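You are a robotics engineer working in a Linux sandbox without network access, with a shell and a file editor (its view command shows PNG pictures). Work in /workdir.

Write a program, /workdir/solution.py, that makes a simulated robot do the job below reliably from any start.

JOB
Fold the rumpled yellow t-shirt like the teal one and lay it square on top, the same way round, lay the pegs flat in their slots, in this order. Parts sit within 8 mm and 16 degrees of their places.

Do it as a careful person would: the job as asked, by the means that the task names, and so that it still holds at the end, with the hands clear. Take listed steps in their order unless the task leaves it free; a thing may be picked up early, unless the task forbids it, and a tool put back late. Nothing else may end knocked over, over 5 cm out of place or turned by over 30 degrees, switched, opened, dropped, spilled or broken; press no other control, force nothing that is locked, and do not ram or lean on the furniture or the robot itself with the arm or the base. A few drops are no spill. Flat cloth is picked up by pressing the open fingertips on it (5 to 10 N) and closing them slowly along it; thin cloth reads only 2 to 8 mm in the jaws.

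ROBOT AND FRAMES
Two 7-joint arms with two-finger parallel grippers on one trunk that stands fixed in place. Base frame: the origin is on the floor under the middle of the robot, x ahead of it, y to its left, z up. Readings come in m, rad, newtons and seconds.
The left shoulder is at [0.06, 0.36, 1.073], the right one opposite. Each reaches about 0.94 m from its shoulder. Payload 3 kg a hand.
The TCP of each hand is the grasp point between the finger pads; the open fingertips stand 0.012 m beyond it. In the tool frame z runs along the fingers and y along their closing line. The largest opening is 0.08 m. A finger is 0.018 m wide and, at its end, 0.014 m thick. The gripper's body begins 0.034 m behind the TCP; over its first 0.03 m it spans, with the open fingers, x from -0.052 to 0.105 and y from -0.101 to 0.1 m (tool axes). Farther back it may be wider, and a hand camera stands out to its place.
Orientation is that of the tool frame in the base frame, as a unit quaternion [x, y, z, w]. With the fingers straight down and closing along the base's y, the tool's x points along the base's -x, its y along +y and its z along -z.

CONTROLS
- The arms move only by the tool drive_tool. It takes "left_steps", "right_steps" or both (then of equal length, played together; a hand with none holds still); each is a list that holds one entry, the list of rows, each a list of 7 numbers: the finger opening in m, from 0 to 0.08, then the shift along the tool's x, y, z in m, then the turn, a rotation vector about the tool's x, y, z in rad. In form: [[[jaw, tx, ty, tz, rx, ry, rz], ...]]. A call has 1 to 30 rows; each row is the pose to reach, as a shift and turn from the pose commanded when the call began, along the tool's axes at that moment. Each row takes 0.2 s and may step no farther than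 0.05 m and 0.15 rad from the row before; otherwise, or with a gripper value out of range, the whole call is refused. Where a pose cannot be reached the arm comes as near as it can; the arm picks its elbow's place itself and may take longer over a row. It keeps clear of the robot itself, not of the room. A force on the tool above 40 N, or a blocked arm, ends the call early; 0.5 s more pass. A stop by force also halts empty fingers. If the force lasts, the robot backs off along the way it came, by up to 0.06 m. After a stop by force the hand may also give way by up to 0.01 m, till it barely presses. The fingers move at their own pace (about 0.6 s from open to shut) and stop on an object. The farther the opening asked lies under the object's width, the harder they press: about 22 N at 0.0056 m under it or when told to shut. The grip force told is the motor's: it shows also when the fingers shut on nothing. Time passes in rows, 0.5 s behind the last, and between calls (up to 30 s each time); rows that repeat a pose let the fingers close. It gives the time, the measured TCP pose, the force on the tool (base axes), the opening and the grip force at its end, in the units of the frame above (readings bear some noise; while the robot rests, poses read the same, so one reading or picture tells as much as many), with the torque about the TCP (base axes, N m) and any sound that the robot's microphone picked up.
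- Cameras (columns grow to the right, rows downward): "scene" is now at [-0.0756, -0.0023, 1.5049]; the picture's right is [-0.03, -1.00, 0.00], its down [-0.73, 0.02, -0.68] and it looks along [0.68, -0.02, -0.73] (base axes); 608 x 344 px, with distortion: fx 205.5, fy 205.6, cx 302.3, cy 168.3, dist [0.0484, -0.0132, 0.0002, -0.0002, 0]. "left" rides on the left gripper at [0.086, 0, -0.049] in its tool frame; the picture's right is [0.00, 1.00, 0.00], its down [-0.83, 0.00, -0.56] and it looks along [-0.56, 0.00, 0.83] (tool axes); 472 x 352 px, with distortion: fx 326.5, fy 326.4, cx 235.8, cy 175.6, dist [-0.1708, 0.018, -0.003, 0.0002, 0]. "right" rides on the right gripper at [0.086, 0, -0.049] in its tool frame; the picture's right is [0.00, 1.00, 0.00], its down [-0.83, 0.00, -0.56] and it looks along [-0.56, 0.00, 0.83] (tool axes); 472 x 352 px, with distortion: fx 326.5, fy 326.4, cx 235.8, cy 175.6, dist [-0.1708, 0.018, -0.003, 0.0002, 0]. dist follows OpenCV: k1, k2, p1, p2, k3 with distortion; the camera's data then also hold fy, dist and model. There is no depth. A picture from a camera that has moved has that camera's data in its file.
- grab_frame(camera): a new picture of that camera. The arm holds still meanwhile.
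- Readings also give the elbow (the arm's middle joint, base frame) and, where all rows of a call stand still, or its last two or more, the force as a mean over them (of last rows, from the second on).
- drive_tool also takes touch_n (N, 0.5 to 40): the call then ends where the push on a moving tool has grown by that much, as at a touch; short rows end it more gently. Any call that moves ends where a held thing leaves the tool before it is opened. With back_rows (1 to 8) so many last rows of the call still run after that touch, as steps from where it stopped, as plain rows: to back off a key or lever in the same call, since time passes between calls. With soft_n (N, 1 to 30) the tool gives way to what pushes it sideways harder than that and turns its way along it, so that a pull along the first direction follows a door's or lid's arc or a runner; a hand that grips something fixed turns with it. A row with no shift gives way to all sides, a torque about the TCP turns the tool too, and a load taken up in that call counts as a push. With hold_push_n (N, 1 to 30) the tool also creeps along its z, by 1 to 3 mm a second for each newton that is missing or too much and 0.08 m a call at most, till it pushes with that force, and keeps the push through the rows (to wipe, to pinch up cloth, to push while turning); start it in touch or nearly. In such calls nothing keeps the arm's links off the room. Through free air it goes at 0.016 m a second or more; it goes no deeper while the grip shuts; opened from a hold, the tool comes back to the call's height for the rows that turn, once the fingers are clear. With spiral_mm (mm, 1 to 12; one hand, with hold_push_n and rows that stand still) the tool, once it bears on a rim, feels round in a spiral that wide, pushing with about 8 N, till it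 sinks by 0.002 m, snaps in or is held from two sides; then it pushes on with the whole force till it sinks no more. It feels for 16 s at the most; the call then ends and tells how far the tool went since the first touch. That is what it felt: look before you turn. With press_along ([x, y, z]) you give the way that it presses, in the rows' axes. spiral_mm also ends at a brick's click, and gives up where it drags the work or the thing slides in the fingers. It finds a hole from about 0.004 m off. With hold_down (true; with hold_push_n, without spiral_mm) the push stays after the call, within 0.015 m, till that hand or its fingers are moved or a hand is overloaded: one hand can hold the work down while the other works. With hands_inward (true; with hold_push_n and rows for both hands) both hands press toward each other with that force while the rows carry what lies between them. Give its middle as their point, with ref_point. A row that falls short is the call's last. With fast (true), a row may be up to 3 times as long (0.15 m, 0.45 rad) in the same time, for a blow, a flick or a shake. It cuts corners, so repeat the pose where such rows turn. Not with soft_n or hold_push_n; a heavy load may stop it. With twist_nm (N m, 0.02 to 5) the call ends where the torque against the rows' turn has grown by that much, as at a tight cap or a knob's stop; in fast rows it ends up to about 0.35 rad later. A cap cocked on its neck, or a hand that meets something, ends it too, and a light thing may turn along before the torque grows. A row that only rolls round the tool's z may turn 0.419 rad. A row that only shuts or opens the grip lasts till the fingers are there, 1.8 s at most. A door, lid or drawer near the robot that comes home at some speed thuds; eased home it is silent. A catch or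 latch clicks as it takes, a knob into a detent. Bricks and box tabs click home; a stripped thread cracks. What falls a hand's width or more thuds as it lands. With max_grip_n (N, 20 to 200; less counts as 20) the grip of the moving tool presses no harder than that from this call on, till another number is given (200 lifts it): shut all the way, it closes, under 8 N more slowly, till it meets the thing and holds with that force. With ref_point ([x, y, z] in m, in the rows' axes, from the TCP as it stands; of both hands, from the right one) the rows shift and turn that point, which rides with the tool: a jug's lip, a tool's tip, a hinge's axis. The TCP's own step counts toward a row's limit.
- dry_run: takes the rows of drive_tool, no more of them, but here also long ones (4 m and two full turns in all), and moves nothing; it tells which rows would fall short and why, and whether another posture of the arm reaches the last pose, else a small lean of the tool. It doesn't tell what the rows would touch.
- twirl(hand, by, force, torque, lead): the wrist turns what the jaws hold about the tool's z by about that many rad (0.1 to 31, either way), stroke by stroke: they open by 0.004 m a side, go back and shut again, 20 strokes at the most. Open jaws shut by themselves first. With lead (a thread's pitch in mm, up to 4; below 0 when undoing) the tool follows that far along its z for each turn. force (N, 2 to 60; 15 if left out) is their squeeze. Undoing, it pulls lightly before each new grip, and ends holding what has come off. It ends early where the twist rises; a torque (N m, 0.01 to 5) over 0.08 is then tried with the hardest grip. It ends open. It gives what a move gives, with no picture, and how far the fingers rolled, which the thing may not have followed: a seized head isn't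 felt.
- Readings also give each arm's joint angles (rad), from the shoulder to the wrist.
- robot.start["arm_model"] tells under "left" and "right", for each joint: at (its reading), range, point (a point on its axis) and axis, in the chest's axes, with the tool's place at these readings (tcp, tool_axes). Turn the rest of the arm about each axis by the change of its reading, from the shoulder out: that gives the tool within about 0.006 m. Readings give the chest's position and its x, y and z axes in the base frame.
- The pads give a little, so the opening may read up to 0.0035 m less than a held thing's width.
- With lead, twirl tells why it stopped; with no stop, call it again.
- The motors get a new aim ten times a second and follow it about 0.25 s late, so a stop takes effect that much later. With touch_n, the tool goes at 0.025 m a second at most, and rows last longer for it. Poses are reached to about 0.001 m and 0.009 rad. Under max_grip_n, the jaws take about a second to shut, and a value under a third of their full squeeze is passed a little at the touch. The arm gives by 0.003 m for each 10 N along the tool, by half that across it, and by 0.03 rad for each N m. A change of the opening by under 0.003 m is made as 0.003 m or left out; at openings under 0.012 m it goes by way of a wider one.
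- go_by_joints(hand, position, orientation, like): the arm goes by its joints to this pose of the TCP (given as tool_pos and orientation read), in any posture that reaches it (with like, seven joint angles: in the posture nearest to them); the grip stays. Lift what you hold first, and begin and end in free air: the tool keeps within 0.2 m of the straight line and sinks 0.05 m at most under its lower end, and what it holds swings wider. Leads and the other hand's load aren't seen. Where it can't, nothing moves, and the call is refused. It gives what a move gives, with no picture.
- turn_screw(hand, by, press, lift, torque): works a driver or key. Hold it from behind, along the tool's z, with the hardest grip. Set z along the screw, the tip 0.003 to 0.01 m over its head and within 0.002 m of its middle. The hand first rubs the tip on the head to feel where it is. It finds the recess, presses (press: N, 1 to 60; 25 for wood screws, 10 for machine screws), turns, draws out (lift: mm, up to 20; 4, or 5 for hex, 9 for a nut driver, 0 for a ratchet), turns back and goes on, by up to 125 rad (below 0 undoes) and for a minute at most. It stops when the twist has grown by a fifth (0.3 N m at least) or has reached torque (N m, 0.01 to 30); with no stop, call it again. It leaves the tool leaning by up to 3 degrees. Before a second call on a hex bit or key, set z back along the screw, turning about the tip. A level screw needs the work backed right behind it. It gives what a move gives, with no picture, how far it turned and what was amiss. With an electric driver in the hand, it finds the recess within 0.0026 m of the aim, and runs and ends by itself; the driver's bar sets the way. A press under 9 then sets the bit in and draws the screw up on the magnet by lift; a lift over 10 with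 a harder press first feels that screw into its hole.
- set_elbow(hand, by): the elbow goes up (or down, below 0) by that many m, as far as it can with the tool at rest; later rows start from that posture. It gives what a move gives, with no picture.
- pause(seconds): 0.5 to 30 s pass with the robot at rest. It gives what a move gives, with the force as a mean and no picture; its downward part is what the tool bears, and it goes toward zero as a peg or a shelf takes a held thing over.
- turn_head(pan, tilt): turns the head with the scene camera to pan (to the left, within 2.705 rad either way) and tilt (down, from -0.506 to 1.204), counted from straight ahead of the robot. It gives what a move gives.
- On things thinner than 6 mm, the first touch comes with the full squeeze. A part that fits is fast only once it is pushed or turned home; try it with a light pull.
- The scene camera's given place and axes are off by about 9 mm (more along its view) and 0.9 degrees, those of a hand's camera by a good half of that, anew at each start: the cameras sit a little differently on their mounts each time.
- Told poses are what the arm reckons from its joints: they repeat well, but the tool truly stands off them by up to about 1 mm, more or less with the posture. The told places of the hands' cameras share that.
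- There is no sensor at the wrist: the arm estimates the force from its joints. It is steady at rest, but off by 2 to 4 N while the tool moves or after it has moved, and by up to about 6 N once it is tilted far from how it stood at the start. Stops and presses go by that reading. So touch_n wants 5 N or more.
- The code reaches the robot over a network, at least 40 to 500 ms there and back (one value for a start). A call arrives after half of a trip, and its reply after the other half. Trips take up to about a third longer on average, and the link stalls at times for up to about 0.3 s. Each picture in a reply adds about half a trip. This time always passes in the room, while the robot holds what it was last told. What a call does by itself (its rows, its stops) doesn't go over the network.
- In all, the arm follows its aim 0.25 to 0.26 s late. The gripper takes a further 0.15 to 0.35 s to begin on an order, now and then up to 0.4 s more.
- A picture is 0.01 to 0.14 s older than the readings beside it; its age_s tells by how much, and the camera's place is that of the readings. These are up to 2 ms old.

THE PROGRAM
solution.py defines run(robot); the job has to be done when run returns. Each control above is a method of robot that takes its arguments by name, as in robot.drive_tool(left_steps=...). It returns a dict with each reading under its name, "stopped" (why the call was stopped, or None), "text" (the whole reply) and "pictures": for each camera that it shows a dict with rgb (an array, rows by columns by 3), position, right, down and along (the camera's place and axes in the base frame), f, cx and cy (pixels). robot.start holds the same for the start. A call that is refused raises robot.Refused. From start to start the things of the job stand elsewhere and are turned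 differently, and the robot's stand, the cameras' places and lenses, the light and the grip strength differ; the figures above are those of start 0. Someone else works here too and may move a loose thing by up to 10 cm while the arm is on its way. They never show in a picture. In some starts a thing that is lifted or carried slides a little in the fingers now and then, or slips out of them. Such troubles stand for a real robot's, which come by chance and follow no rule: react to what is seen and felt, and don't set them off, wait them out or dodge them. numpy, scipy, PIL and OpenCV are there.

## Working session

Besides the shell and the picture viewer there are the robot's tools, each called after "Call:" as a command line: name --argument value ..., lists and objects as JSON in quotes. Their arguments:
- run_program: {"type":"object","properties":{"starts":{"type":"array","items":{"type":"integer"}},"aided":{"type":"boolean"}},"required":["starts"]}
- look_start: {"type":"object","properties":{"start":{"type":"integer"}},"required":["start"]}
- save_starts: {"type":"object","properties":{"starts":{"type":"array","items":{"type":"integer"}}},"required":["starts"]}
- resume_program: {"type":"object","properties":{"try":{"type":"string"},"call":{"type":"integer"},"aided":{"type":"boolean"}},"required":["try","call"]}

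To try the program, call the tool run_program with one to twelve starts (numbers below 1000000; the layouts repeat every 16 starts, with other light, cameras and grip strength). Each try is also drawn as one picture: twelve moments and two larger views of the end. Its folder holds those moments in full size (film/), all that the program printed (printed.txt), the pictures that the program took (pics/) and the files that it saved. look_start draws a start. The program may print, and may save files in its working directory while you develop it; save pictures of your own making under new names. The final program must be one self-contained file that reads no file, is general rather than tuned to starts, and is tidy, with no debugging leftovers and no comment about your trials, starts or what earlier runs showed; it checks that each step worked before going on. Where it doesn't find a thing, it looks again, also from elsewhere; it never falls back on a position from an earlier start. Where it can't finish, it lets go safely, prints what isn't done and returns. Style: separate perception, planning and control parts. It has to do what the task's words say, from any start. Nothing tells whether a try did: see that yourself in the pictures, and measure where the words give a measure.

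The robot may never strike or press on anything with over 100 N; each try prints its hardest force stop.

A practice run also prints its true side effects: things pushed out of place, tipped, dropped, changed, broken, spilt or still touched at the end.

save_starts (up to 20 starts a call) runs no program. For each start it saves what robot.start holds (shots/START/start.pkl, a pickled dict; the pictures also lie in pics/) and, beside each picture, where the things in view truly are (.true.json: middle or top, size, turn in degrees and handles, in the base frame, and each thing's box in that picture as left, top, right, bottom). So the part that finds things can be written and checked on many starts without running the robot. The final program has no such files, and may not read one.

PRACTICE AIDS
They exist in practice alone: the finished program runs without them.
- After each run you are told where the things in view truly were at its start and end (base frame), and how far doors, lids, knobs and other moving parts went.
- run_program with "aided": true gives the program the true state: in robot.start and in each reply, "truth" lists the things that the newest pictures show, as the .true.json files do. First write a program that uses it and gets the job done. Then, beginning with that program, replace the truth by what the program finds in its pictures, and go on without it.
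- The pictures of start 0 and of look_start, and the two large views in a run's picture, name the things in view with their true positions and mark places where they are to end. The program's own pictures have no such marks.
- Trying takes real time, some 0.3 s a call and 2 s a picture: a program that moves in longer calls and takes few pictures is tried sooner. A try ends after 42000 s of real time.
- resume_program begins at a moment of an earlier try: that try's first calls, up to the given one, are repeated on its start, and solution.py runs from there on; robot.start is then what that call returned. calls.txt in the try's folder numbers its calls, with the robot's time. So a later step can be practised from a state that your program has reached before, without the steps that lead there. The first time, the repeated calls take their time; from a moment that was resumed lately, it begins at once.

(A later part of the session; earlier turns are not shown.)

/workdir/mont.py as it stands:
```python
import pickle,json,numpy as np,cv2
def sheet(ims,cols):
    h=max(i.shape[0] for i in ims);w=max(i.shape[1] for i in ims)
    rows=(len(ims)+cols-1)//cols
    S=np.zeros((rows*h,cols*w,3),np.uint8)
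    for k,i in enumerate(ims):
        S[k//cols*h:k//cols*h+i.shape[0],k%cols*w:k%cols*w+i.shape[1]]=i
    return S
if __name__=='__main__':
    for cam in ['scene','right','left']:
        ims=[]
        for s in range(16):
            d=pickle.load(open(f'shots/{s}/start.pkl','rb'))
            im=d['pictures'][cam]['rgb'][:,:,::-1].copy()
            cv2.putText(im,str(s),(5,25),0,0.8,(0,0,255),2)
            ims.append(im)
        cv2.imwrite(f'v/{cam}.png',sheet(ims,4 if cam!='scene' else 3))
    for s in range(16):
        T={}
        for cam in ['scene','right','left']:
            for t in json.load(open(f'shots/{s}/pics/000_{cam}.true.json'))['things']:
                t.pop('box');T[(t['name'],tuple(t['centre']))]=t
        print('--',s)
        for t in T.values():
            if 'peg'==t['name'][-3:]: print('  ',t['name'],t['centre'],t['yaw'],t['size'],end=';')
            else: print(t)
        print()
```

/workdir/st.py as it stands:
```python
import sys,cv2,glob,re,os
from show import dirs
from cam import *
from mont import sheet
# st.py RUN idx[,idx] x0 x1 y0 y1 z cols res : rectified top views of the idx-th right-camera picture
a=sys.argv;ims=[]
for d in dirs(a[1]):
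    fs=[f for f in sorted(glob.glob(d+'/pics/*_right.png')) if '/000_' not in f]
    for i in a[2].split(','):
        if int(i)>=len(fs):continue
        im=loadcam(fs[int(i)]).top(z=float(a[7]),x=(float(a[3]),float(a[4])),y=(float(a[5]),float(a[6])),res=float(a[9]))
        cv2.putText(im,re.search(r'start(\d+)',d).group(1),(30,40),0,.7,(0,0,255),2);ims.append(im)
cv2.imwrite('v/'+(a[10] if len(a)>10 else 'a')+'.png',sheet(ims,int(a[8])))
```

Call:
run_program --starts '[0,1,2,3]' --aided true

```text
start 0: the program ran to its end; ended at 54 s after 27 calls; force stops 0; side effects: none; picture: runs/012_start0/film.png
truly, at the start (base frame, m): yellow t-shirt middle [0.821, -0.126, 0.772], its own corners (two of the hem, then the upper outer ends) [[0.742, -0.13, 0.741], [0.814, -0.122, 0.741], [0.87, -0.224, 0.741], [0.766, -0.049, 0.741]], the middle of its top edge [0.905, -0.148, 0.745], 21% lying open; peg holder middle [0.862, 0.3, 0.753], turned -92.0 degrees; red peg middle [0.747, 0.37, 0.754], turned -8.0 degrees; red peg middle [0.745, 0.304, 0.754], turned -178.0 degrees; red peg middle [0.742, 0.238, 0.754], turned 3.0 degrees; red peg middle [0.643, 0.348, 0.754], turned 167.0 degrees; red peg middle [0.64, 0.268, 0.754], turned -16.0 degrees; cork mat middle [0.757, 0.304, 0.743], turned -92.0 degrees
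truly, at the end (base frame, m): yellow t-shirt middle [0.821, -0.126, 0.772], its own corners (two of the hem, then the upper outer ends) [[0.742, -0.13, 0.741], [0.814, -0.122, 0.741], [0.87, -0.224, 0.741], [0.766, -0.049, 0.741]], the middle of its top edge [0.905, -0.148, 0.745], 21% lying open; peg holder middle [0.862, 0.3, 0.753], turned -92.0 degrees; red peg middle [0.747, 0.37, 0.754], turned -8.0 degrees; red peg middle [0.745, 0.304, 0.754], turned -178.0 degrees; red peg middle [0.742, 0.238, 0.754], turned 3.0 degrees; red peg middle [0.643, 0.348, 0.754], turned 167.0 degrees; red peg middle [0.64, 0.268, 0.754], turned -16.0 degrees; cork mat middle [0.757, 0.304, 0.743], turned -92.0 degrees
truly, parts that move: hall door lever turns from 0 (shut) to 40 (open) degrees: -0 at the start, -0 to -0 on the way, -0 at the end

start 1: the program ran to its end; ended at 52 s after 27 calls; force stops 0; side effects: none; picture: runs/012_start1/film.png
truly, at the start (base frame, m): yellow t-shirt middle [0.821, -0.126, 0.772], its own corners (two of the hem, then the upper outer ends) [[0.742, -0.13, 0.741], [0.814, -0.122, 0.741], [0.87, -0.225, 0.741], [0.766, -0.049, 0.741]], the middle of its top edge [0.905, -0.149, 0.745], 21% lying open; peg holder middle [0.864, 0.285, 0.753], turned -90.0 degrees; red peg middle [0.748, 0.352, 0.754], turned -6.0 degrees; red peg middle [0.747, 0.286, 0.754], turned -176.0 degrees; red peg middle [0.747, 0.22, 0.754], turned 5.0 degrees; red peg middle [0.645, 0.327, 0.754], turned 169.0 degrees; red peg middle [0.644, 0.247, 0.754], turned -14.0 degrees
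truly, at the end (base frame, m): yellow t-shirt middle [0.821, -0.126, 0.772], its own corners (two of the hem, then the upper outer ends) [[0.742, -0.13, 0.741], [0.814, -0.122, 0.741], [0.87, -0.225, 0.741], [0.766, -0.049, 0.741]], the middle of its top edge [0.905, -0.149, 0.745], 21% lying open; peg holder middle [0.864, 0.285, 0.753], turned -90.0 degrees; red peg middle [0.748, 0.352, 0.754], turned -6.0 degrees; red peg middle [0.747, 0.286, 0.754], turned -176.0 degrees; red peg middle [0.747, 0.22, 0.754], turned 5.0 degrees; red peg middle [0.645, 0.327, 0.754], turned 169.0 degrees; red peg middle [0.644, 0.247, 0.754], turned -14.0 degrees; cork mat middle [0.759, 0.286, 0.743], turned -90.0 degrees

start 2: the program ran to its end; ended at 37 s after 22 calls; force stops 0; side effects: line pile was pushed out of place; picture: runs/012_start2/film.png
truly, at the start (base frame, m): yellow t-shirt middle [0.821, -0.126, 0.772], its own corners (two of the hem, then the upper outer ends) [[0.742, -0.13, 0.741], [0.814, -0.122, 0.741], [0.87, -0.224, 0.741], [0.766, -0.049, 0.741]], the middle of its top edge [0.905, -0.148, 0.745], 21% lying open; peg holder middle [0.863, 0.295, 0.753], turned -90.0 degrees; red peg middle [0.746, 0.361, 0.754], turned -6.0 degrees; red peg middle [0.746, 0.295, 0.754], turned -176.0 degrees; red peg middle [0.746, 0.229, 0.754], turned 5.0 degrees; red peg middle [0.643, 0.335, 0.754], turned 169.0 degrees; red peg middle [0.643, 0.255, 0.754], turned -14.0 degrees; cork mat middle [0.758, 0.295, 0.743], turned -90.0 degrees
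truly, at the end (base frame, m): yellow t-shirt middle [0.821, -0.126, 0.772], its own corners (two of the hem, then the upper outer ends) [[0.742, -0.13, 0.741], [0.814, -0.122, 0.741], [0.87, -0.224, 0.741], [0.766, -0.049, 0.741]], the middle of its top edge [0.905, -0.148, 0.745], 21% lying open; peg holder middle [0.863, 0.295, 0.753], turned -90.0 degrees; red peg middle [0.746, 0.361, 0.754], turned -6.0 degrees; red peg middle [0.746, 0.295, 0.754], turned -176.0 degrees; red peg middle [0.746, 0.229, 0.754], turned 5.0 degrees; red peg middle [0.643, 0.335, 0.754], turned 169.0 degrees; red peg middle [0.643, 0.255, 0.754], turned -14.0 degrees; cork mat middle [0.758, 0.295, 0.743], turned -90.0 degrees; folded red t-shirt middle [0.701, -0.45, 0.756], turned -92.0 degrees; folded teal t-shirt middle [0.702, -0.453, 0.777], turned -90.0 degrees

start 3: the program ran to its end; ended at 52 s after 22 calls; force stops 0; side effects: none; picture: runs/012_start3/film.png
truly, at the start (base frame, m): yellow t-shirt middle [0.821, -0.126, 0.772], its own corners (two of the hem, then the upper outer ends) [[0.742, -0.13, 0.741], [0.814, -0.122, 0.741], [0.87, -0.225, 0.741], [0.766, -0.049, 0.741]], the middle of its top edge [0.905, -0.149, 0.745], 21% lying open; peg holder middle [0.863, 0.295, 0.753], turned -90.0 degrees; red peg middle [0.746, 0.361, 0.754], turned -6.0 degrees; red peg middle [0.746, 0.295, 0.754], turned -176.0 degrees; red peg middle [0.746, 0.229, 0.754], turned 5.0 degrees; red peg middle [0.643, 0.335, 0.754], turned 169.0 degrees; red peg middle [0.643, 0.255, 0.754], turned -14.0 degrees; cork mat middle [0.758, 0.295, 0.743], turned -90.0 degrees
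truly, at the end (base frame, m): yellow t-shirt middle [0.821, -0.126, 0.772], its own corners (two of the hem, then the upper outer ends) [[0.742, -0.13, 0.741], [0.814, -0.122, 0.741], [0.87, -0.225, 0.741], [0.766, -0.049, 0.741]], the middle of its top edge [0.905, -0.149, 0.745], 21% lying open; peg holder middle [0.863, 0.295, 0.753], turned -90.0 degrees; red peg middle [0.746, 0.361, 0.754], turned -6.0 degrees; red peg middle [0.746, 0.295, 0.754], turned -176.0 degrees; red peg middle [0.746, 0.229, 0.754], turned 5.0 degrees; red peg middle [0.643, 0.335, 0.754], turned 169.0 degrees; red peg middle [0.643, 0.255, 0.754], turned -14.0 degrees; cork mat middle [0.758, 0.295, 0.743], turned -90.0 degrees; folded red t-shirt middle [0.728, -0.42, 0.756], turned -90.0 degrees; folded teal t-shirt middle [0.729, -0.424, 0.777], turned -88.0 degrees; white laundry board middle [0.726, -0.421, 0.743], turned -89.0 degrees
truly, parts that move: hall door lever turns from 0 (shut) to 40 (open) degrees: -0 at the start, -0 to -0 on the way, -0 at the end
```

```bash
cd /workdir; for s in 0 1 2 3; do echo == $s; grep -v "r \[ 0.6[12][0-9]* *-0.4[45][0-9]* *1.0" runs/012_start$s/log.txt | sed "s/, 'press_along[^}]*}/}/" | cut -c1-175; done
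```

```text
== 0
[('folded tea', [0.782, -0.5], -91.0), ('folded red', [0.78, -0.499], -94.0), ('white laun', [0.779, -0.497], -93.0)]
[6.5] 8 rows 7s   | r [ 0.644 -0.49   0.763] err 1mm 0deg F[0.1, -1.0, -0.1] o0.0799 e-0.39,1.27
[8.6] 6 rows 10s  {'hold_push_n': 12} | r [ 0.644 -0.49   0.76 ] err 3mm 0deg F[-1.7, 0.0, 12.0] o0.0799 e-0.39,1.27
[10.4] 5 rows 10s  {'hold_push_n': 12} | r [ 0.612 -0.491  0.759] err 3mm 1deg F[4.3, 0.7, 10.4] o0.0799 e-0.41,1.28
[('folded tea', [0.753, -0.488], -87.0), ('folded red', [0.753, -0.483], -89.0), ('white laun', [0.75, -0.485], -88.0)]
[17.4] 8 rows 8s   | r [ 0.616 -0.488  0.764] err 1mm 0deg F[0.0, -0.2, -0.6] o0.0799 e-0.40,1.29
[19.4] 6 rows 8s  {'hold_push_n': 12} | r [ 0.617 -0.488  0.76 ] err 4mm 0deg F[-2.0, 0.4, 12.1] o0.0799 e-0.40,1.28
[21.4] 6 rows 14s  {'hold_push_n': 12} | r [ 0.618 -0.449  0.76 ] err 1mm 0deg F[0.3, -1.7, 12.0] o0.0799 e-0.38,1.28
[('folded tea', [0.754, -0.449], -87.0), ('folded red', [0.754, -0.445], -89.0), ('white laun', [0.751, -0.446], -88.0)]
[27.2] 8 rows 9s   | r [ 0.618 -0.45   0.764] err 1mm 0deg F[-0.8, -0.5, -1.3] o0.0799 e-0.37,1.29
[29.2] 6 rows 9s  {'hold_push_n': 12} | r [ 0.618 -0.451  0.76 ] err 4mm 0deg F[-1.2, 0.9, 10.9] o0.0797 e-0.38,1.28
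[31.4] 7 rows 12s  {'hold_push_n': 12} | r [ 0.653 -0.489  0.76 ] err 2mm 0deg F[-2.3, 2.6, 12.5] o0.0797 e-0.39,1.27
[('folded tea', [0.789, -0.488], -87.0), ('folded red', [0.788, -0.484], -90.0), ('white laun', [0.786, -0.485], -88.0)]
[38.1] 9 rows 8s   | r [ 0.52  -0.149  0.95 ] err 1mm 0deg F[-0.1, 0.4, -0.2] o0.0799 e-0.33,1.39 | l [0.745 0.089 0.949] err 2mm 0deg F[-1.7, -1.0, 1.8] o0.0799 e0.28,1.26
[39.9] 4 rows 6s   | l [0.745 0.09  0.78 ] err 0mm 0deg F[0.1, -0.2, 0.9] o0.0799 e0.27,1.18
[43.1] 8 rows 8s   | r [0.48  0.088 0.791] err 2mm 0deg F[1.3, 0.1, -0.7] o0.0799 e-0.19,1.28
[45.0] 2 rows 5s   | r [0.539 0.091 0.79 ] err 2mm 0deg F[-0.1, 0.1, 0.1] o0.0799 e-0.19,1.26
[46.2] 1 rows 4s   | r [0.57 0.09 0.79] err 0mm 0deg F[0.0, -0.2, -0.3] o0.0799 e-0.19,1.25
[47.5] 1 rows 3s   | r [0.59  0.089 0.79 ] err 1mm 0deg F[-1.0, -0.4, -0.5] o0.0799 e-0.19,1.24
[49.2] 1 rows 4s   | r [0.598 0.089 0.79 ] err 13mm 0deg F[-0.6, -0.4, -1.0] o0.0799 e-0.19,1.24
[50.3] 1 rows 2s   | r [0.598 0.09  0.79 ] err 32mm 0deg F[-0.6, -0.3, -1.0] o0.0799 e-0.19,1.24
[53.5] 9 rows 9s   | r [ 0.479 -0.1    0.848] err 2mm 0deg F[-0.1, -0.2, -1.3] o0.0799 e-0.28,1.36 | l [0.745 0.09  0.95 ] err 0mm 0deg F[-0.6, 0.0, 1.0] o0.0799 e0.28,1.26
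== 1
[('folded tea', [0.757, -0.46], -71.0), ('folded red', [0.754, -0.455], -74.0), ('white laun', [0.753, -0.458], -72.0)]
[5.9] 8 rows 8s   | r [ 0.626 -0.499  0.765] err 1mm 0deg F[1.4, -0.5, 2.0] o0.0801 e-0.42,1.28
[7.9] 6 rows 13s  {'hold_push_n': 26} | r [ 0.625 -0.499  0.759] err 5mm 0deg F[-3.8, 2.9, 26.3] o0.0801 e-0.43,1.28
[9.8] 5 rows 12s  {'hold_push_n': 26} | r [ 0.594 -0.501  0.76 ] err 4mm 1deg F[3.3, -0.3, 26.0] o0.0801 e-0.44,1.29
[('folded tea', [0.723, -0.463], -71.0), ('folded red', [0.721, -0.457], -74.0), ('white laun', [0.719, -0.461], -73.0)]
[15.4] 8 rows 8s   | r [ 0.59  -0.5    0.764] err 1mm 0deg F[1.1, 1.6, 1.3] o0.0801 e-0.43,1.29
[17.4] 6 rows 9s  {'hold_push_n': 26} | r [ 0.59  -0.5    0.759] err 5mm 0deg F[-5.0, 2.3, 24.6] o0.0801 e-0.43,1.29
[19.4] 6 rows 12s  {'hold_push_n': 26} | r [ 0.594 -0.461  0.759] err 4mm 0deg F[0.2, -0.8, 28.1] o0.0798 e-0.42,1.29
[('folded tea', [0.724, -0.425], -72.0), ('folded red', [0.722, -0.418], -74.0), ('white laun', [0.721, -0.423], -73.0)]
[25.0] 8 rows 9s   | r [ 0.592 -0.461  0.764] err 1mm 0deg F[1.8, 0.7, 1.3] o0.0801 e-0.41,1.30
[27.1] 6 rows 11s  {'hold_push_n': 26} | r [ 0.592 -0.461  0.759] err 4mm 0deg F[-6.7, 3.9, 25.6] o0.0798 e-0.41,1.29
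[29.3] 7 rows 12s  {'hold_push_n': 26} | r [ 0.628 -0.499  0.759] err 2mm 0deg F[-4.9, 6.6, 26.5] o0.0798 e-0.42,1.28
[('folded tea', [0.759, -0.463], -71.0), ('folded red', [0.757, -0.457], -74.0), ('white laun', [0.756, -0.461], -73.0)]
[35.9] 9 rows 9s   | r [ 0.522 -0.149  0.952] err 3mm 0deg F[2.1, 1.0, -1.5] o0.0801 e-0.33,1.39 | l [0.746 0.091 0.951] err 2mm 0deg F[-0.4, -0.2, -1.5] o0.0801 e0.28,1.26
[37.6] 4 rows 4s   | l [0.744 0.09  0.779] err 1mm 0deg F[1.6, 0.3, -1.5] o0.0801 e0.27,1.18
[40.4] 8 rows 8s   | r [0.48 0.09 0.79] err 1mm 0deg F[1.9, -1.9, 0.1] o0.0801 e-0.25,1.26
[42.5] 2 rows 5s   | r [0.539 0.091 0.79 ] err 1mm 0deg F[2.2, 1.5, 0.1] o0.0801 e-0.25,1.24
[43.7] 1 rows 3s   | r [0.571 0.09  0.79 ] err 1mm 0deg F[1.4, 1.3, 1.8] o0.0801 e-0.25,1.23
[44.7] 1 rows 3s   | r [0.589 0.09  0.791] err 1mm 0deg F[0.5, 0.8, 1.2] o0.0801 e-0.25,1.22
[46.9] 1 rows 5s   | r [0.611 0.09  0.79 ] err 1mm 0deg F[1.5, 0.1, 0.4] o0.0801 e-0.17,1.23
[48.0] 1 rows 3s   | r [0.621 0.09  0.79 ] err 9mm 0deg F[0.0, -0.7, -0.1] o0.0801 e-0.17,1.23
[51.9] 9 rows 9s   | r [ 0.48  -0.1    0.851] err 1mm 0deg F[3.0, 0.5, 0.1] o0.0801 e-0.26,1.36 | l [0.745 0.09  0.949] err 1mm 0deg F[0.1, 2.2, -0.4] o0.0801 e0.28,1.26
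== 2
[('folded tea', [0.73, -0.509], -89.0), ('folded red', [0.729, -0.506], -92.0), ('white laun', [0.728, -0.506], -90.0)]
[6.9] 8 rows 8s   | r [ 0.728 -0.507  0.804] err 1mm 0deg F[-0.9, 0.1, 0.7] o0.0799 e-0.40,1.24
[8.7] 6 rows 11s  {'hold_push_n': 8} | r [ 0.729 -0.506  0.795] err 9mm 0deg F[-3.2, 0.3, 5.2] o0.0799 e-0.40,1.24
[10.3] 5 rows 13s  {'hold_push_n': 8} | r [ 0.695 -0.506  0.794] err 2mm 0deg F[4.2, -1.8, 7.6] o0.0799 e-0.40,1.26
[('folded tea', [0.701, -0.509], -90.0), ('folded red', [0.7, -0.507], -92.0), ('white laun', [0.726, -0.506], -90.0)]
[14.7] 8 rows 6s   | r [ 0.724 -0.504  0.802] err 4mm 1deg F[-1.7, -0.8, 0.4] o0.0799 e-0.40,1.24
[16.5] 6 rows 9s  {'hold_push_n': 8} | r [ 0.724 -0.504  0.795] err 7mm 0deg F[-3.0, -0.9, 6.9] o0.0799 e-0.40,1.24
[18.7] 8 rows 16s  {'hold_push_n': 8} | r [ 0.726 -0.447  0.794] err 3mm 0deg F[0.0, -5.7, 6.6] o0.0799 e-0.38,1.25
[('folded tea', [0.702, -0.453], -90.0), ('folded red', [0.701, -0.45], -92.0), ('white laun', [0.726, -0.506], -90.0)]
[24.1] 9 rows 8s   | r [ 0.52  -0.149  0.95 ] err 1mm 0deg F[-1.1, -1.5, 1.1] o0.0799 e-0.33,1.39 | l [0.744 0.091 0.951] err 2mm 0deg F[-0.6, -0.5, -1.4] o0.0799 e0.28,1.26
[25.6] 4 rows 4s   | l [0.745 0.09  0.78 ] err 0mm 0deg F[0.1, 0.1, 0.0] o0.0799 e0.26,1.18
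[30.2] 8 rows 11s   | r [0.481 0.09  0.789] err 1mm 0deg F[-0.1, 0.0, -0.7] o0.0799 e-0.09,1.25
[31.2] 2 rows 4s   | r [0.54 0.09 0.79] err 1mm 0deg F[0.1, -0.3, 1.6] o0.0799 e-0.09,1.23
[32.1] 1 rows 3s   | r [0.57  0.089 0.791] err 1mm 0deg F[-0.2, 0.3, 0.1] o0.0799 e-0.09,1.22
[33.0] 1 rows 3s   | r [0.591 0.09  0.789] err 1mm 0deg F[-0.2, 0.1, 1.2] o0.0799 e-0.10,1.22
[33.8] 1 rows 2s   | r [0.609 0.091 0.789] err 2mm 0deg F[-1.8, -0.3, 1.0] o0.0799 e-0.10,1.21
[34.7] 1 rows 3s   | r [0.631 0.09  0.791] err 1mm 0deg F[-0.8, 0.1, -0.1] o0.0799 e-0.11,1.21
[37.3] 9 rows 7s   | r [ 0.479 -0.1    0.85 ] err 1mm 0deg F[-0.5, -0.9, 1.1] o0.0799 e-0.14,1.31 | l [0.745 0.09  0.95 ] err 0mm 0deg F[0.4, 0.4, 0.2] o0.0799 e0.28,1.26
== 3
[('folded tea', [0.729, -0.426], -88.0), ('folded red', [0.728, -0.422], -90.0), ('white laun', [0.726, -0.423], -89.0)]
[9.9] 17 rows 14s   | r [ 0.728 -0.562  0.754] err 2mm 0deg F[0.0, 2.1, 3.8] o0.08 e-0.46,1.19
[12.9] 10 rows 19s   | r [ 0.727 -0.49   0.756] err 1mm 0deg F[-1.8, -1.8, 3.0] o0.08 e-0.43,1.21
[13.9] 1 rows 8s   | r [ 0.727 -0.5    0.755] err 1mm 0deg F[-0.2, 3.2, 3.0] o0.08 e-0.44,1.20
[('folded tea', [0.728, -0.367], -88.0), ('folded red', [0.726, -0.363], -91.0), ('white laun', [0.725, -0.364], -89.0)]
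[23.1] 17 rows 15s   | r [ 0.723 -0.226  0.755] err 1mm 0deg F[-0.8, 2.1, 1.4] o0.08 e-0.22,1.20
[25.8] 9 rows 19s   | r [ 0.724 -0.296  0.756] err 1mm 0deg F[-0.8, 4.7, 1.2] o0.08 e-0.25,1.21
[27.1] 1 rows 7s   | r [ 0.723 -0.287  0.756] err 1mm 0deg F[-0.5, -0.4, 1.1] o0.08 e-0.24,1.21
[('folded tea', [0.729, -0.424], -88.0), ('folded red', [0.728, -0.42], -90.0), ('white laun', [0.726, -0.421], -89.0)]
[35.1] 9 rows 8s   | r [ 0.519 -0.15   0.947] err 3mm 0deg F[0.0, -1.0, 2.1] o0.08 e-0.33,1.39 | l [0.745 0.09  0.95 ] err 1mm 0deg F[1.8, 0.9, -1.1] o0.08 e0.28,1.26
[36.8] 4 rows 5s   | l [0.745 0.089 0.78 ] err 1mm 0deg F[0.8, -0.5, -0.2] o0.08 e0.26,1.18
[42.1] 8 rows 15s   | r [0.482 0.09  0.79 ] err 2mm 0deg F[-1.5, 0.1, 0.3] o0.08 e-0.07,1.22
[43.5] 2 rows 4s   | r [0.54 0.09 0.79] err 1mm 0deg F[-2.9, 2.5, 0.3] o0.08 e-0.07,1.21
[44.6] 1 rows 3s   | r [0.57  0.092 0.79 ] err 2mm 0deg F[-3.9, 0.9, 0.8] o0.08 e-0.07,1.21
[45.8] 1 rows 4s   | r [0.589 0.089 0.789] err 1mm 0deg F[-1.1, 1.2, 0.4] o0.08 e-0.08,1.20
[46.9] 1 rows 3s   | r [0.611 0.09  0.79 ] err 1mm 0deg F[-1.3, 1.7, 2.3] o0.08 e-0.08,1.19
[48.2] 1 rows 3s   | r [0.63  0.09  0.791] err 1mm 0deg F[-1.6, -0.2, 0.5] o0.08 e-0.09,1.19
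[51.7] 9 rows 8s   | r [ 0.481 -0.101  0.85 ] err 2mm 0deg F[-1.6, 2.8, -0.6] o0.08 e-0.11,1.28 | l [0.745 0.09  0.95 ] err 0mm 0deg F[0.2, 0.4, 0.4] o0.08 e0.28,1.26
```

```bash
cd /workdir
python st.py 11 1 .50 1.0 -.34 .24 .745 4 .0016 a; python st.py 11 2 .50 0.92 -.34 .2 .745 4 .0014 b
```

```text
(no output)
```

View /workdir/v/a.png

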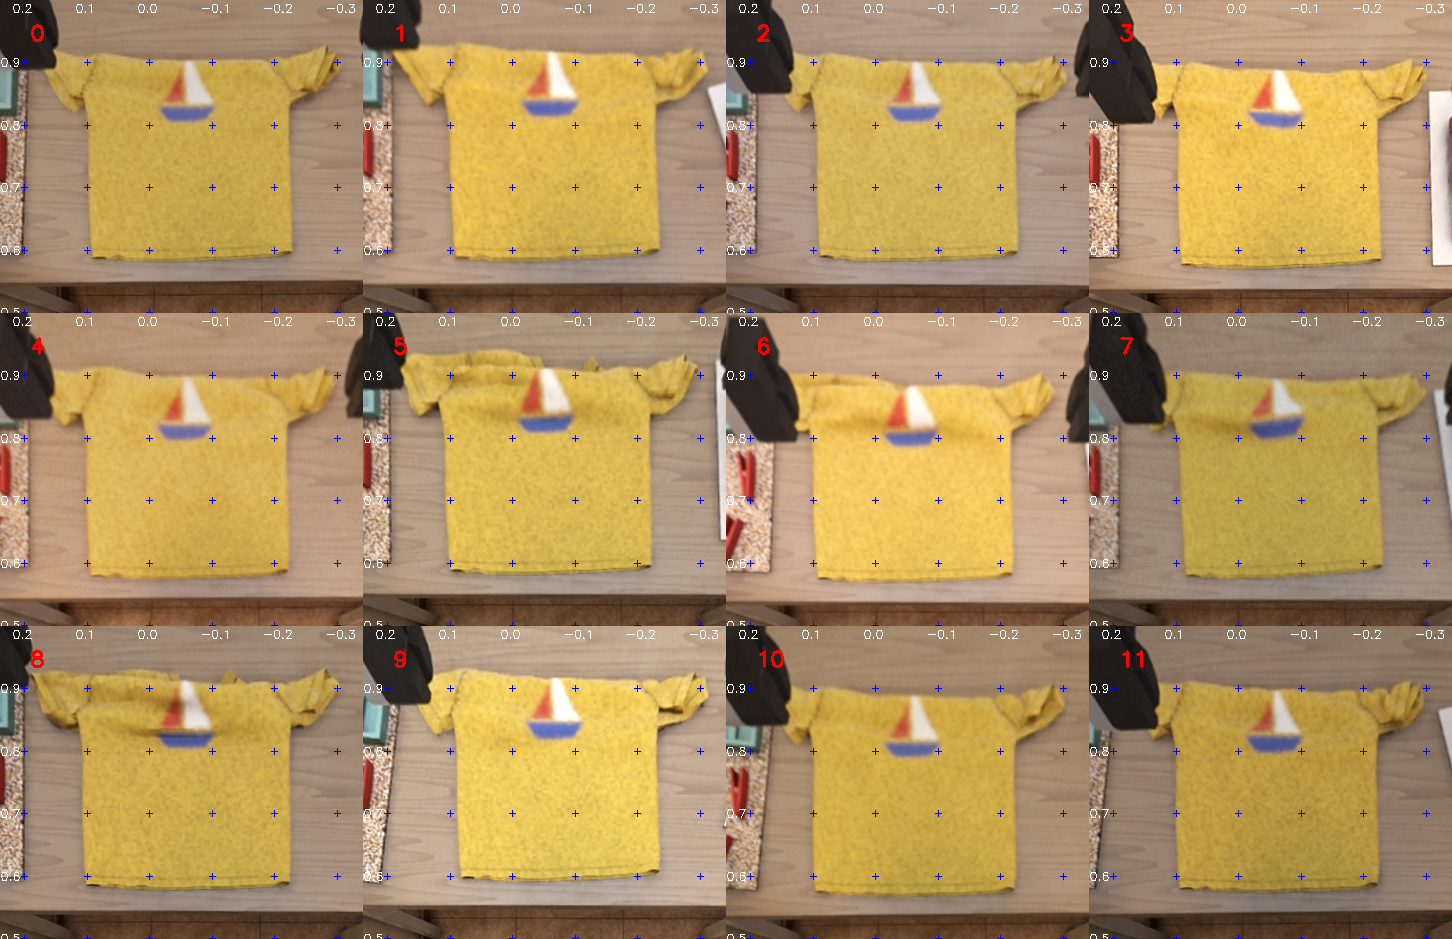

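View /workdir/v/b.png

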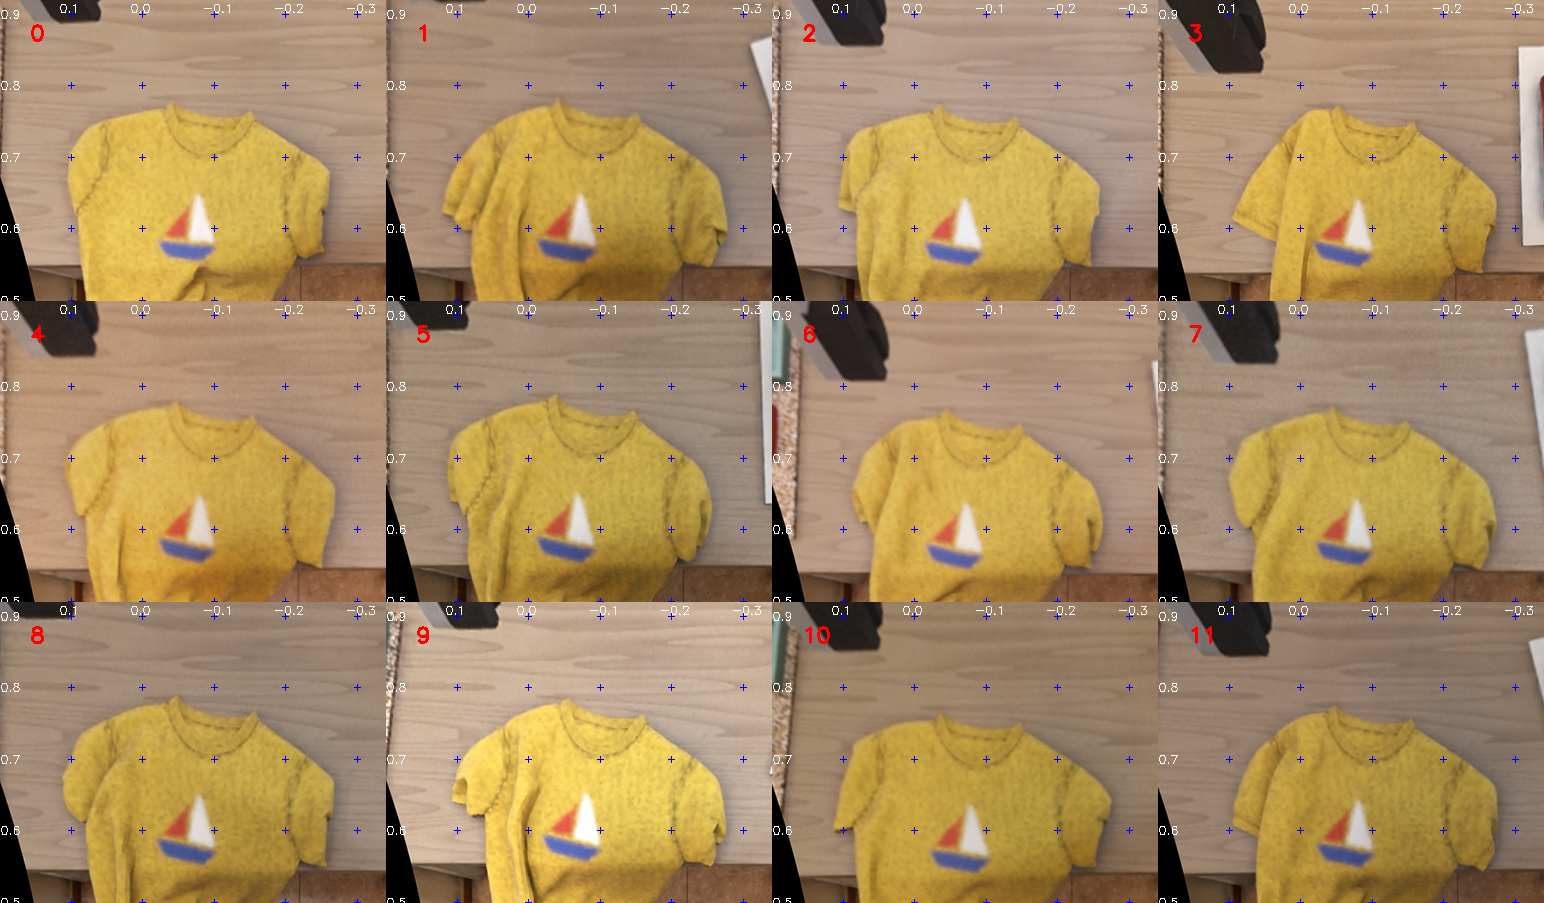

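```bash
cd /workdir; ls; cat dev.py
```

```text
__pycache__
base11.py
base8.py
cam.py
dev.py
kin.py
mont.py
pics
runs
shots
show.py
solution.py
st.py
start0
tr.py
v
import os, sys, time, pickle
import numpy as np, cv2
from scipy.spatial.transform import Rotation as Rot
from kin import *
from cam import *
H=('left','right')
CAM_DIR=np.array([-0.56,0,0.83]);CAM_POS=np.array([0.086,0,-0.049])
def look_pose(eye,target,down=(0,0,-1)):
    """tool pose whose camera is at eye, looks at target, picture's down towards `down`"""
    eye=np.array(eye,float);a=np.array(target,float)-eye;a/=np.linalg.norm(a)
    d=np.array(down,float);d-=a*(a@d);d/=np.linalg.norm(d);r=np.cross(d,a)
    C=np.array([[0,1,0],[-.829,0,-.559],[-.559,0,.829]]).T
    R=Rot.from_matrix(np.array([r,d,a]).T@C.T).as_matrix()
    return eye-R@CAM_POS,R
class Bot:
    def __init__(s, robot):
        s.r = robot; s.last = dict(robot.start); s.t0=time.time()
        if 'left_opening' not in s.last: s.upd(robot.pause(seconds=0.5))
        s.jaw = {h: (0.0 if s.last[h+'_grip_force']>5 else min(0.08,s.last[h+'_opening'])) for h in H}; s.n=0
    def upd(s, rep):
        s.last.update(rep); return rep
    def pose(s, h):
        return np.array(s.last[h+'_tool_pos']), Rot.from_quat(s.last[h+'_orientation']).as_matrix()
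    def rows(s,seqs,**kw):
        """seqs: hand -> list of (p,R,jaw) absolute"""
        args={}
        for h,seq in seqs.items():
            p0,R0=s.pose(h)
            args[h+'_steps']=[[[float(j),*(R0.T@(np.array(p)-p0)),*Rot.from_matrix(R0.T@R).as_rotvec()] for p,R,j in seq]]
            s.jaw[h]=seq[-1][2]
        t=time.time();t0=s.last.get('time_s',0)
        rep=s.upd(s.r.drive_tool(**args,**kw))
        print(f"[{rep['time_s']:.1f}] {len(seq)} rows {time.time()-t:.0f}s",rep['stopped'] or '',kw or '',*[f"| {h[0]} {np.round(s.pose(h)[0],3)} err {np.linalg.norm(s.pose(h)[0]-seqs[h][-1][0])*1000:.0f}mm {np.degrees(Rot.from_matrix(s.pose(h)[1].T@seqs[h][-1][1]).magnitude()):.0f}deg F{rep[h+'_wrist_force']} o{rep[h+'_opening']} e{rep[h+'_elbow'][1]:.2f},{rep[h+'_elbow'][2]:.2f}" for h in seqs],flush=True)
        return rep
    def move(s, step=0.045, turn=0.13, hold=0, **goals):
        """goals: hand -> (p,R) or list of such"""
        kw = {k: goals.pop(k) for k in list(goals) if k not in H}
        goals={h:(g if isinstance(g,list) else [g]) for h,g in goals.items()}
        m=max(len(g) for g in goals.values())
        cur={h:s.pose(h) for h in goals};seqs={h:[] for h in goals}
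        for i in range(m):
            nxt={h:g[min(i,len(g)-1)] for h,g in goals.items()}
            nxt={h:(np.array(g[0],float),cur[h][1] if g[1] is None else g[1]) for h,g in nxt.items()}
            n=1
            for h in goals:
                n=max(n,int(np.ceil(np.linalg.norm(nxt[h][0]-cur[h][0])/step)),int(np.ceil(Rot.from_matrix(cur[h][1].T@nxt[h][1]).magnitude()/turn)))
            for h in goals:
                (p0,R0),(p,R)=cur[h],nxt[h];w=Rot.from_matrix(R0.T@R).as_rotvec()
                seqs[h]+=[(p0+(p-p0)*k/n,R0@Rot.from_rotvec(w*k/n).as_matrix(),s.jaw[h]) for k in range(1,n+1)]
            cur=nxt
        for h in goals: seqs[h]+=[seqs[h][-1]]*hold
        N=len(seqs[h]);per=int(np.ceil(N/np.ceil(N/22)))if N>30 or kw.get('split') else 30
        for i in range(0,N,per):
            rep=s.rows({h:q[i:i+per] for h,q in seqs.items()},**kw)
            if rep['stopped']:break
        return rep
    def grip(s,n=1,**jaws):
        kw = {k: jaws.pop(k) for k in list(jaws) if k not in H}
        seqs={h:[(*s.pose(h),s.jaw[h]+(j-s.jaw[h])*k/n) for k in range(1,n+1)] for h,j in jaws.items()}
        return s.rows(seqs,**kw)
    def grab(s, cam):
        rep = s.r.grab_frame(camera=cam)
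        for t in rep.get('truth') or []:
            if t['name'].startswith('yellow'): s.truth=t
        return Cam(rep['pictures'][cam])
    def joints(s,h,p,R,like=None):
        kw={} if like is None else {'like':[float(x) for x in like]}
        rep=s.upd(s.r.go_by_joints(hand=h,position=[float(x) for x in p],orientation=[float(x) for x in Rot.from_matrix(R).as_quat()],**kw))
        print(f"[{rep['time_s']:.1f}] joints",h,rep['stopped'],np.round(s.pose(h)[0],3),rep[h+'_joint angles'])
        return rep
SH={'left':np.array([0.06,0.36]),'right':np.array([0.06,-0.36])}
def start_no():
    import re
    return int(re.search(r'start(\d+)',os.getcwd()).group(1))
def grot(yaw,lean):
    """closing line level; camera side towards yaw+180; tips lean towards yaw"""
    return tool_rot(yaw,lean,yaw)
def tip_pose(xy,R,z):
    """TCP pose with the fingertips' lowest edge at height z over xy"""
    p=np.array([xy[0],xy[1],z+0.009*abs(R[2,0])])-0.012*R[:,2]
    return p,R
def pinch(b,g,opening=0.04,z=0.74,n=4,push=7,above=0.06):
    for h in g:b.jaw[h]=opening
    b.move(**{h:[(tip_pose(xy,R,z+0.006)[0]+np.array([0,0,above]),R),tip_pose(xy,R,z+0.006)] for h,(xy,R) in g.items()})
    b.rows({h:[(*b.pose(h),opening)]*4+[(*b.pose(h),opening*(1-k/n)) for k in range(1,n+1)] for h in g},hold_push_n=push)
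def log_to_file():
    sys.stdout=open('log.txt','w',buffering=1)
def pinch2(b,g,opening=0.04,z=0.74,mode='push',n=2,push=7,above=0.05,depth=0.0):
    for h in g:b.jaw[h]=opening[h] if isinstance(opening,dict) else opening
    op=dict(b.jaw)
    up=np.array([0,0,above])
    if mode=='push':
        b.move(**{h:[(tip_pose(xy,R,z)[0]+up,R),tip_pose(xy,R,z+0.012),tip_pose(xy,R,z+0.003)] for h,(xy,R) in g.items()})
        b.rows({h:[(*b.pose(h),op[h])]+[(*b.pose(h),op[h]*(1-k/n)) for k in range(1,n+1)] for h in g},hold_push_n=push)
    else:
        b.move(**{h:[(tip_pose(xy,R,z)[0]+up,R),tip_pose(xy,R,z+0.012),tip_pose(xy,R,z+0.003),tip_pose(xy,R,z-depth)] for h,(xy,R) in g.items()})
        b.grip(n,**{h:0 for h in g})
def survey(b,h='right',x=0.5,y=-0.12,z=1.2,lean=-8):
    b.move(**{h:([x,y,z],grot(0,lean))});return b.grab(h)
def stretch(h,p,R):
    z=R[:,2];d=np.array(p)-0.207*z-np.r_[SH[h],1.073];al=d@z
    return np.hypot(al,np.sqrt(max(d@d-al*al,0))-0.088)
def fit(h,p,R,lim=0.70):
    """lean the tool outwards as little as needed to reach p"""
    d=np.array(p[:2])-SH[h];ax=np.array([d[1],-d[0],0])/np.linalg.norm(d)
    for a in range(0,70,2):
        Q=Rot.from_rotvec(ax*np.radians(a)).as_matrix()@R
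        if stretch(h,p,Q)<=lim:break
    else: print('UNREACHABLE',h,p)
    return np.array(p,float),Q
def path(b,L,**kw): return b.move(left=[fit('left',*l[0]) for l in L],right=[fit('right',*l[1]) for l in L],**kw)
def thing(rep,name): return [t for t in rep['truth'] if t['name'].startswith(name)][0]
def view(target,yaw,lean,dist):
    R=grot(yaw,lean);eye=np.array(target,float)-R@CAM_DIR*dist
    return eye-R@CAM_POS,R
def things(rep,name): return [t for t in rep['truth'] if t['name'].startswith(name)]
```

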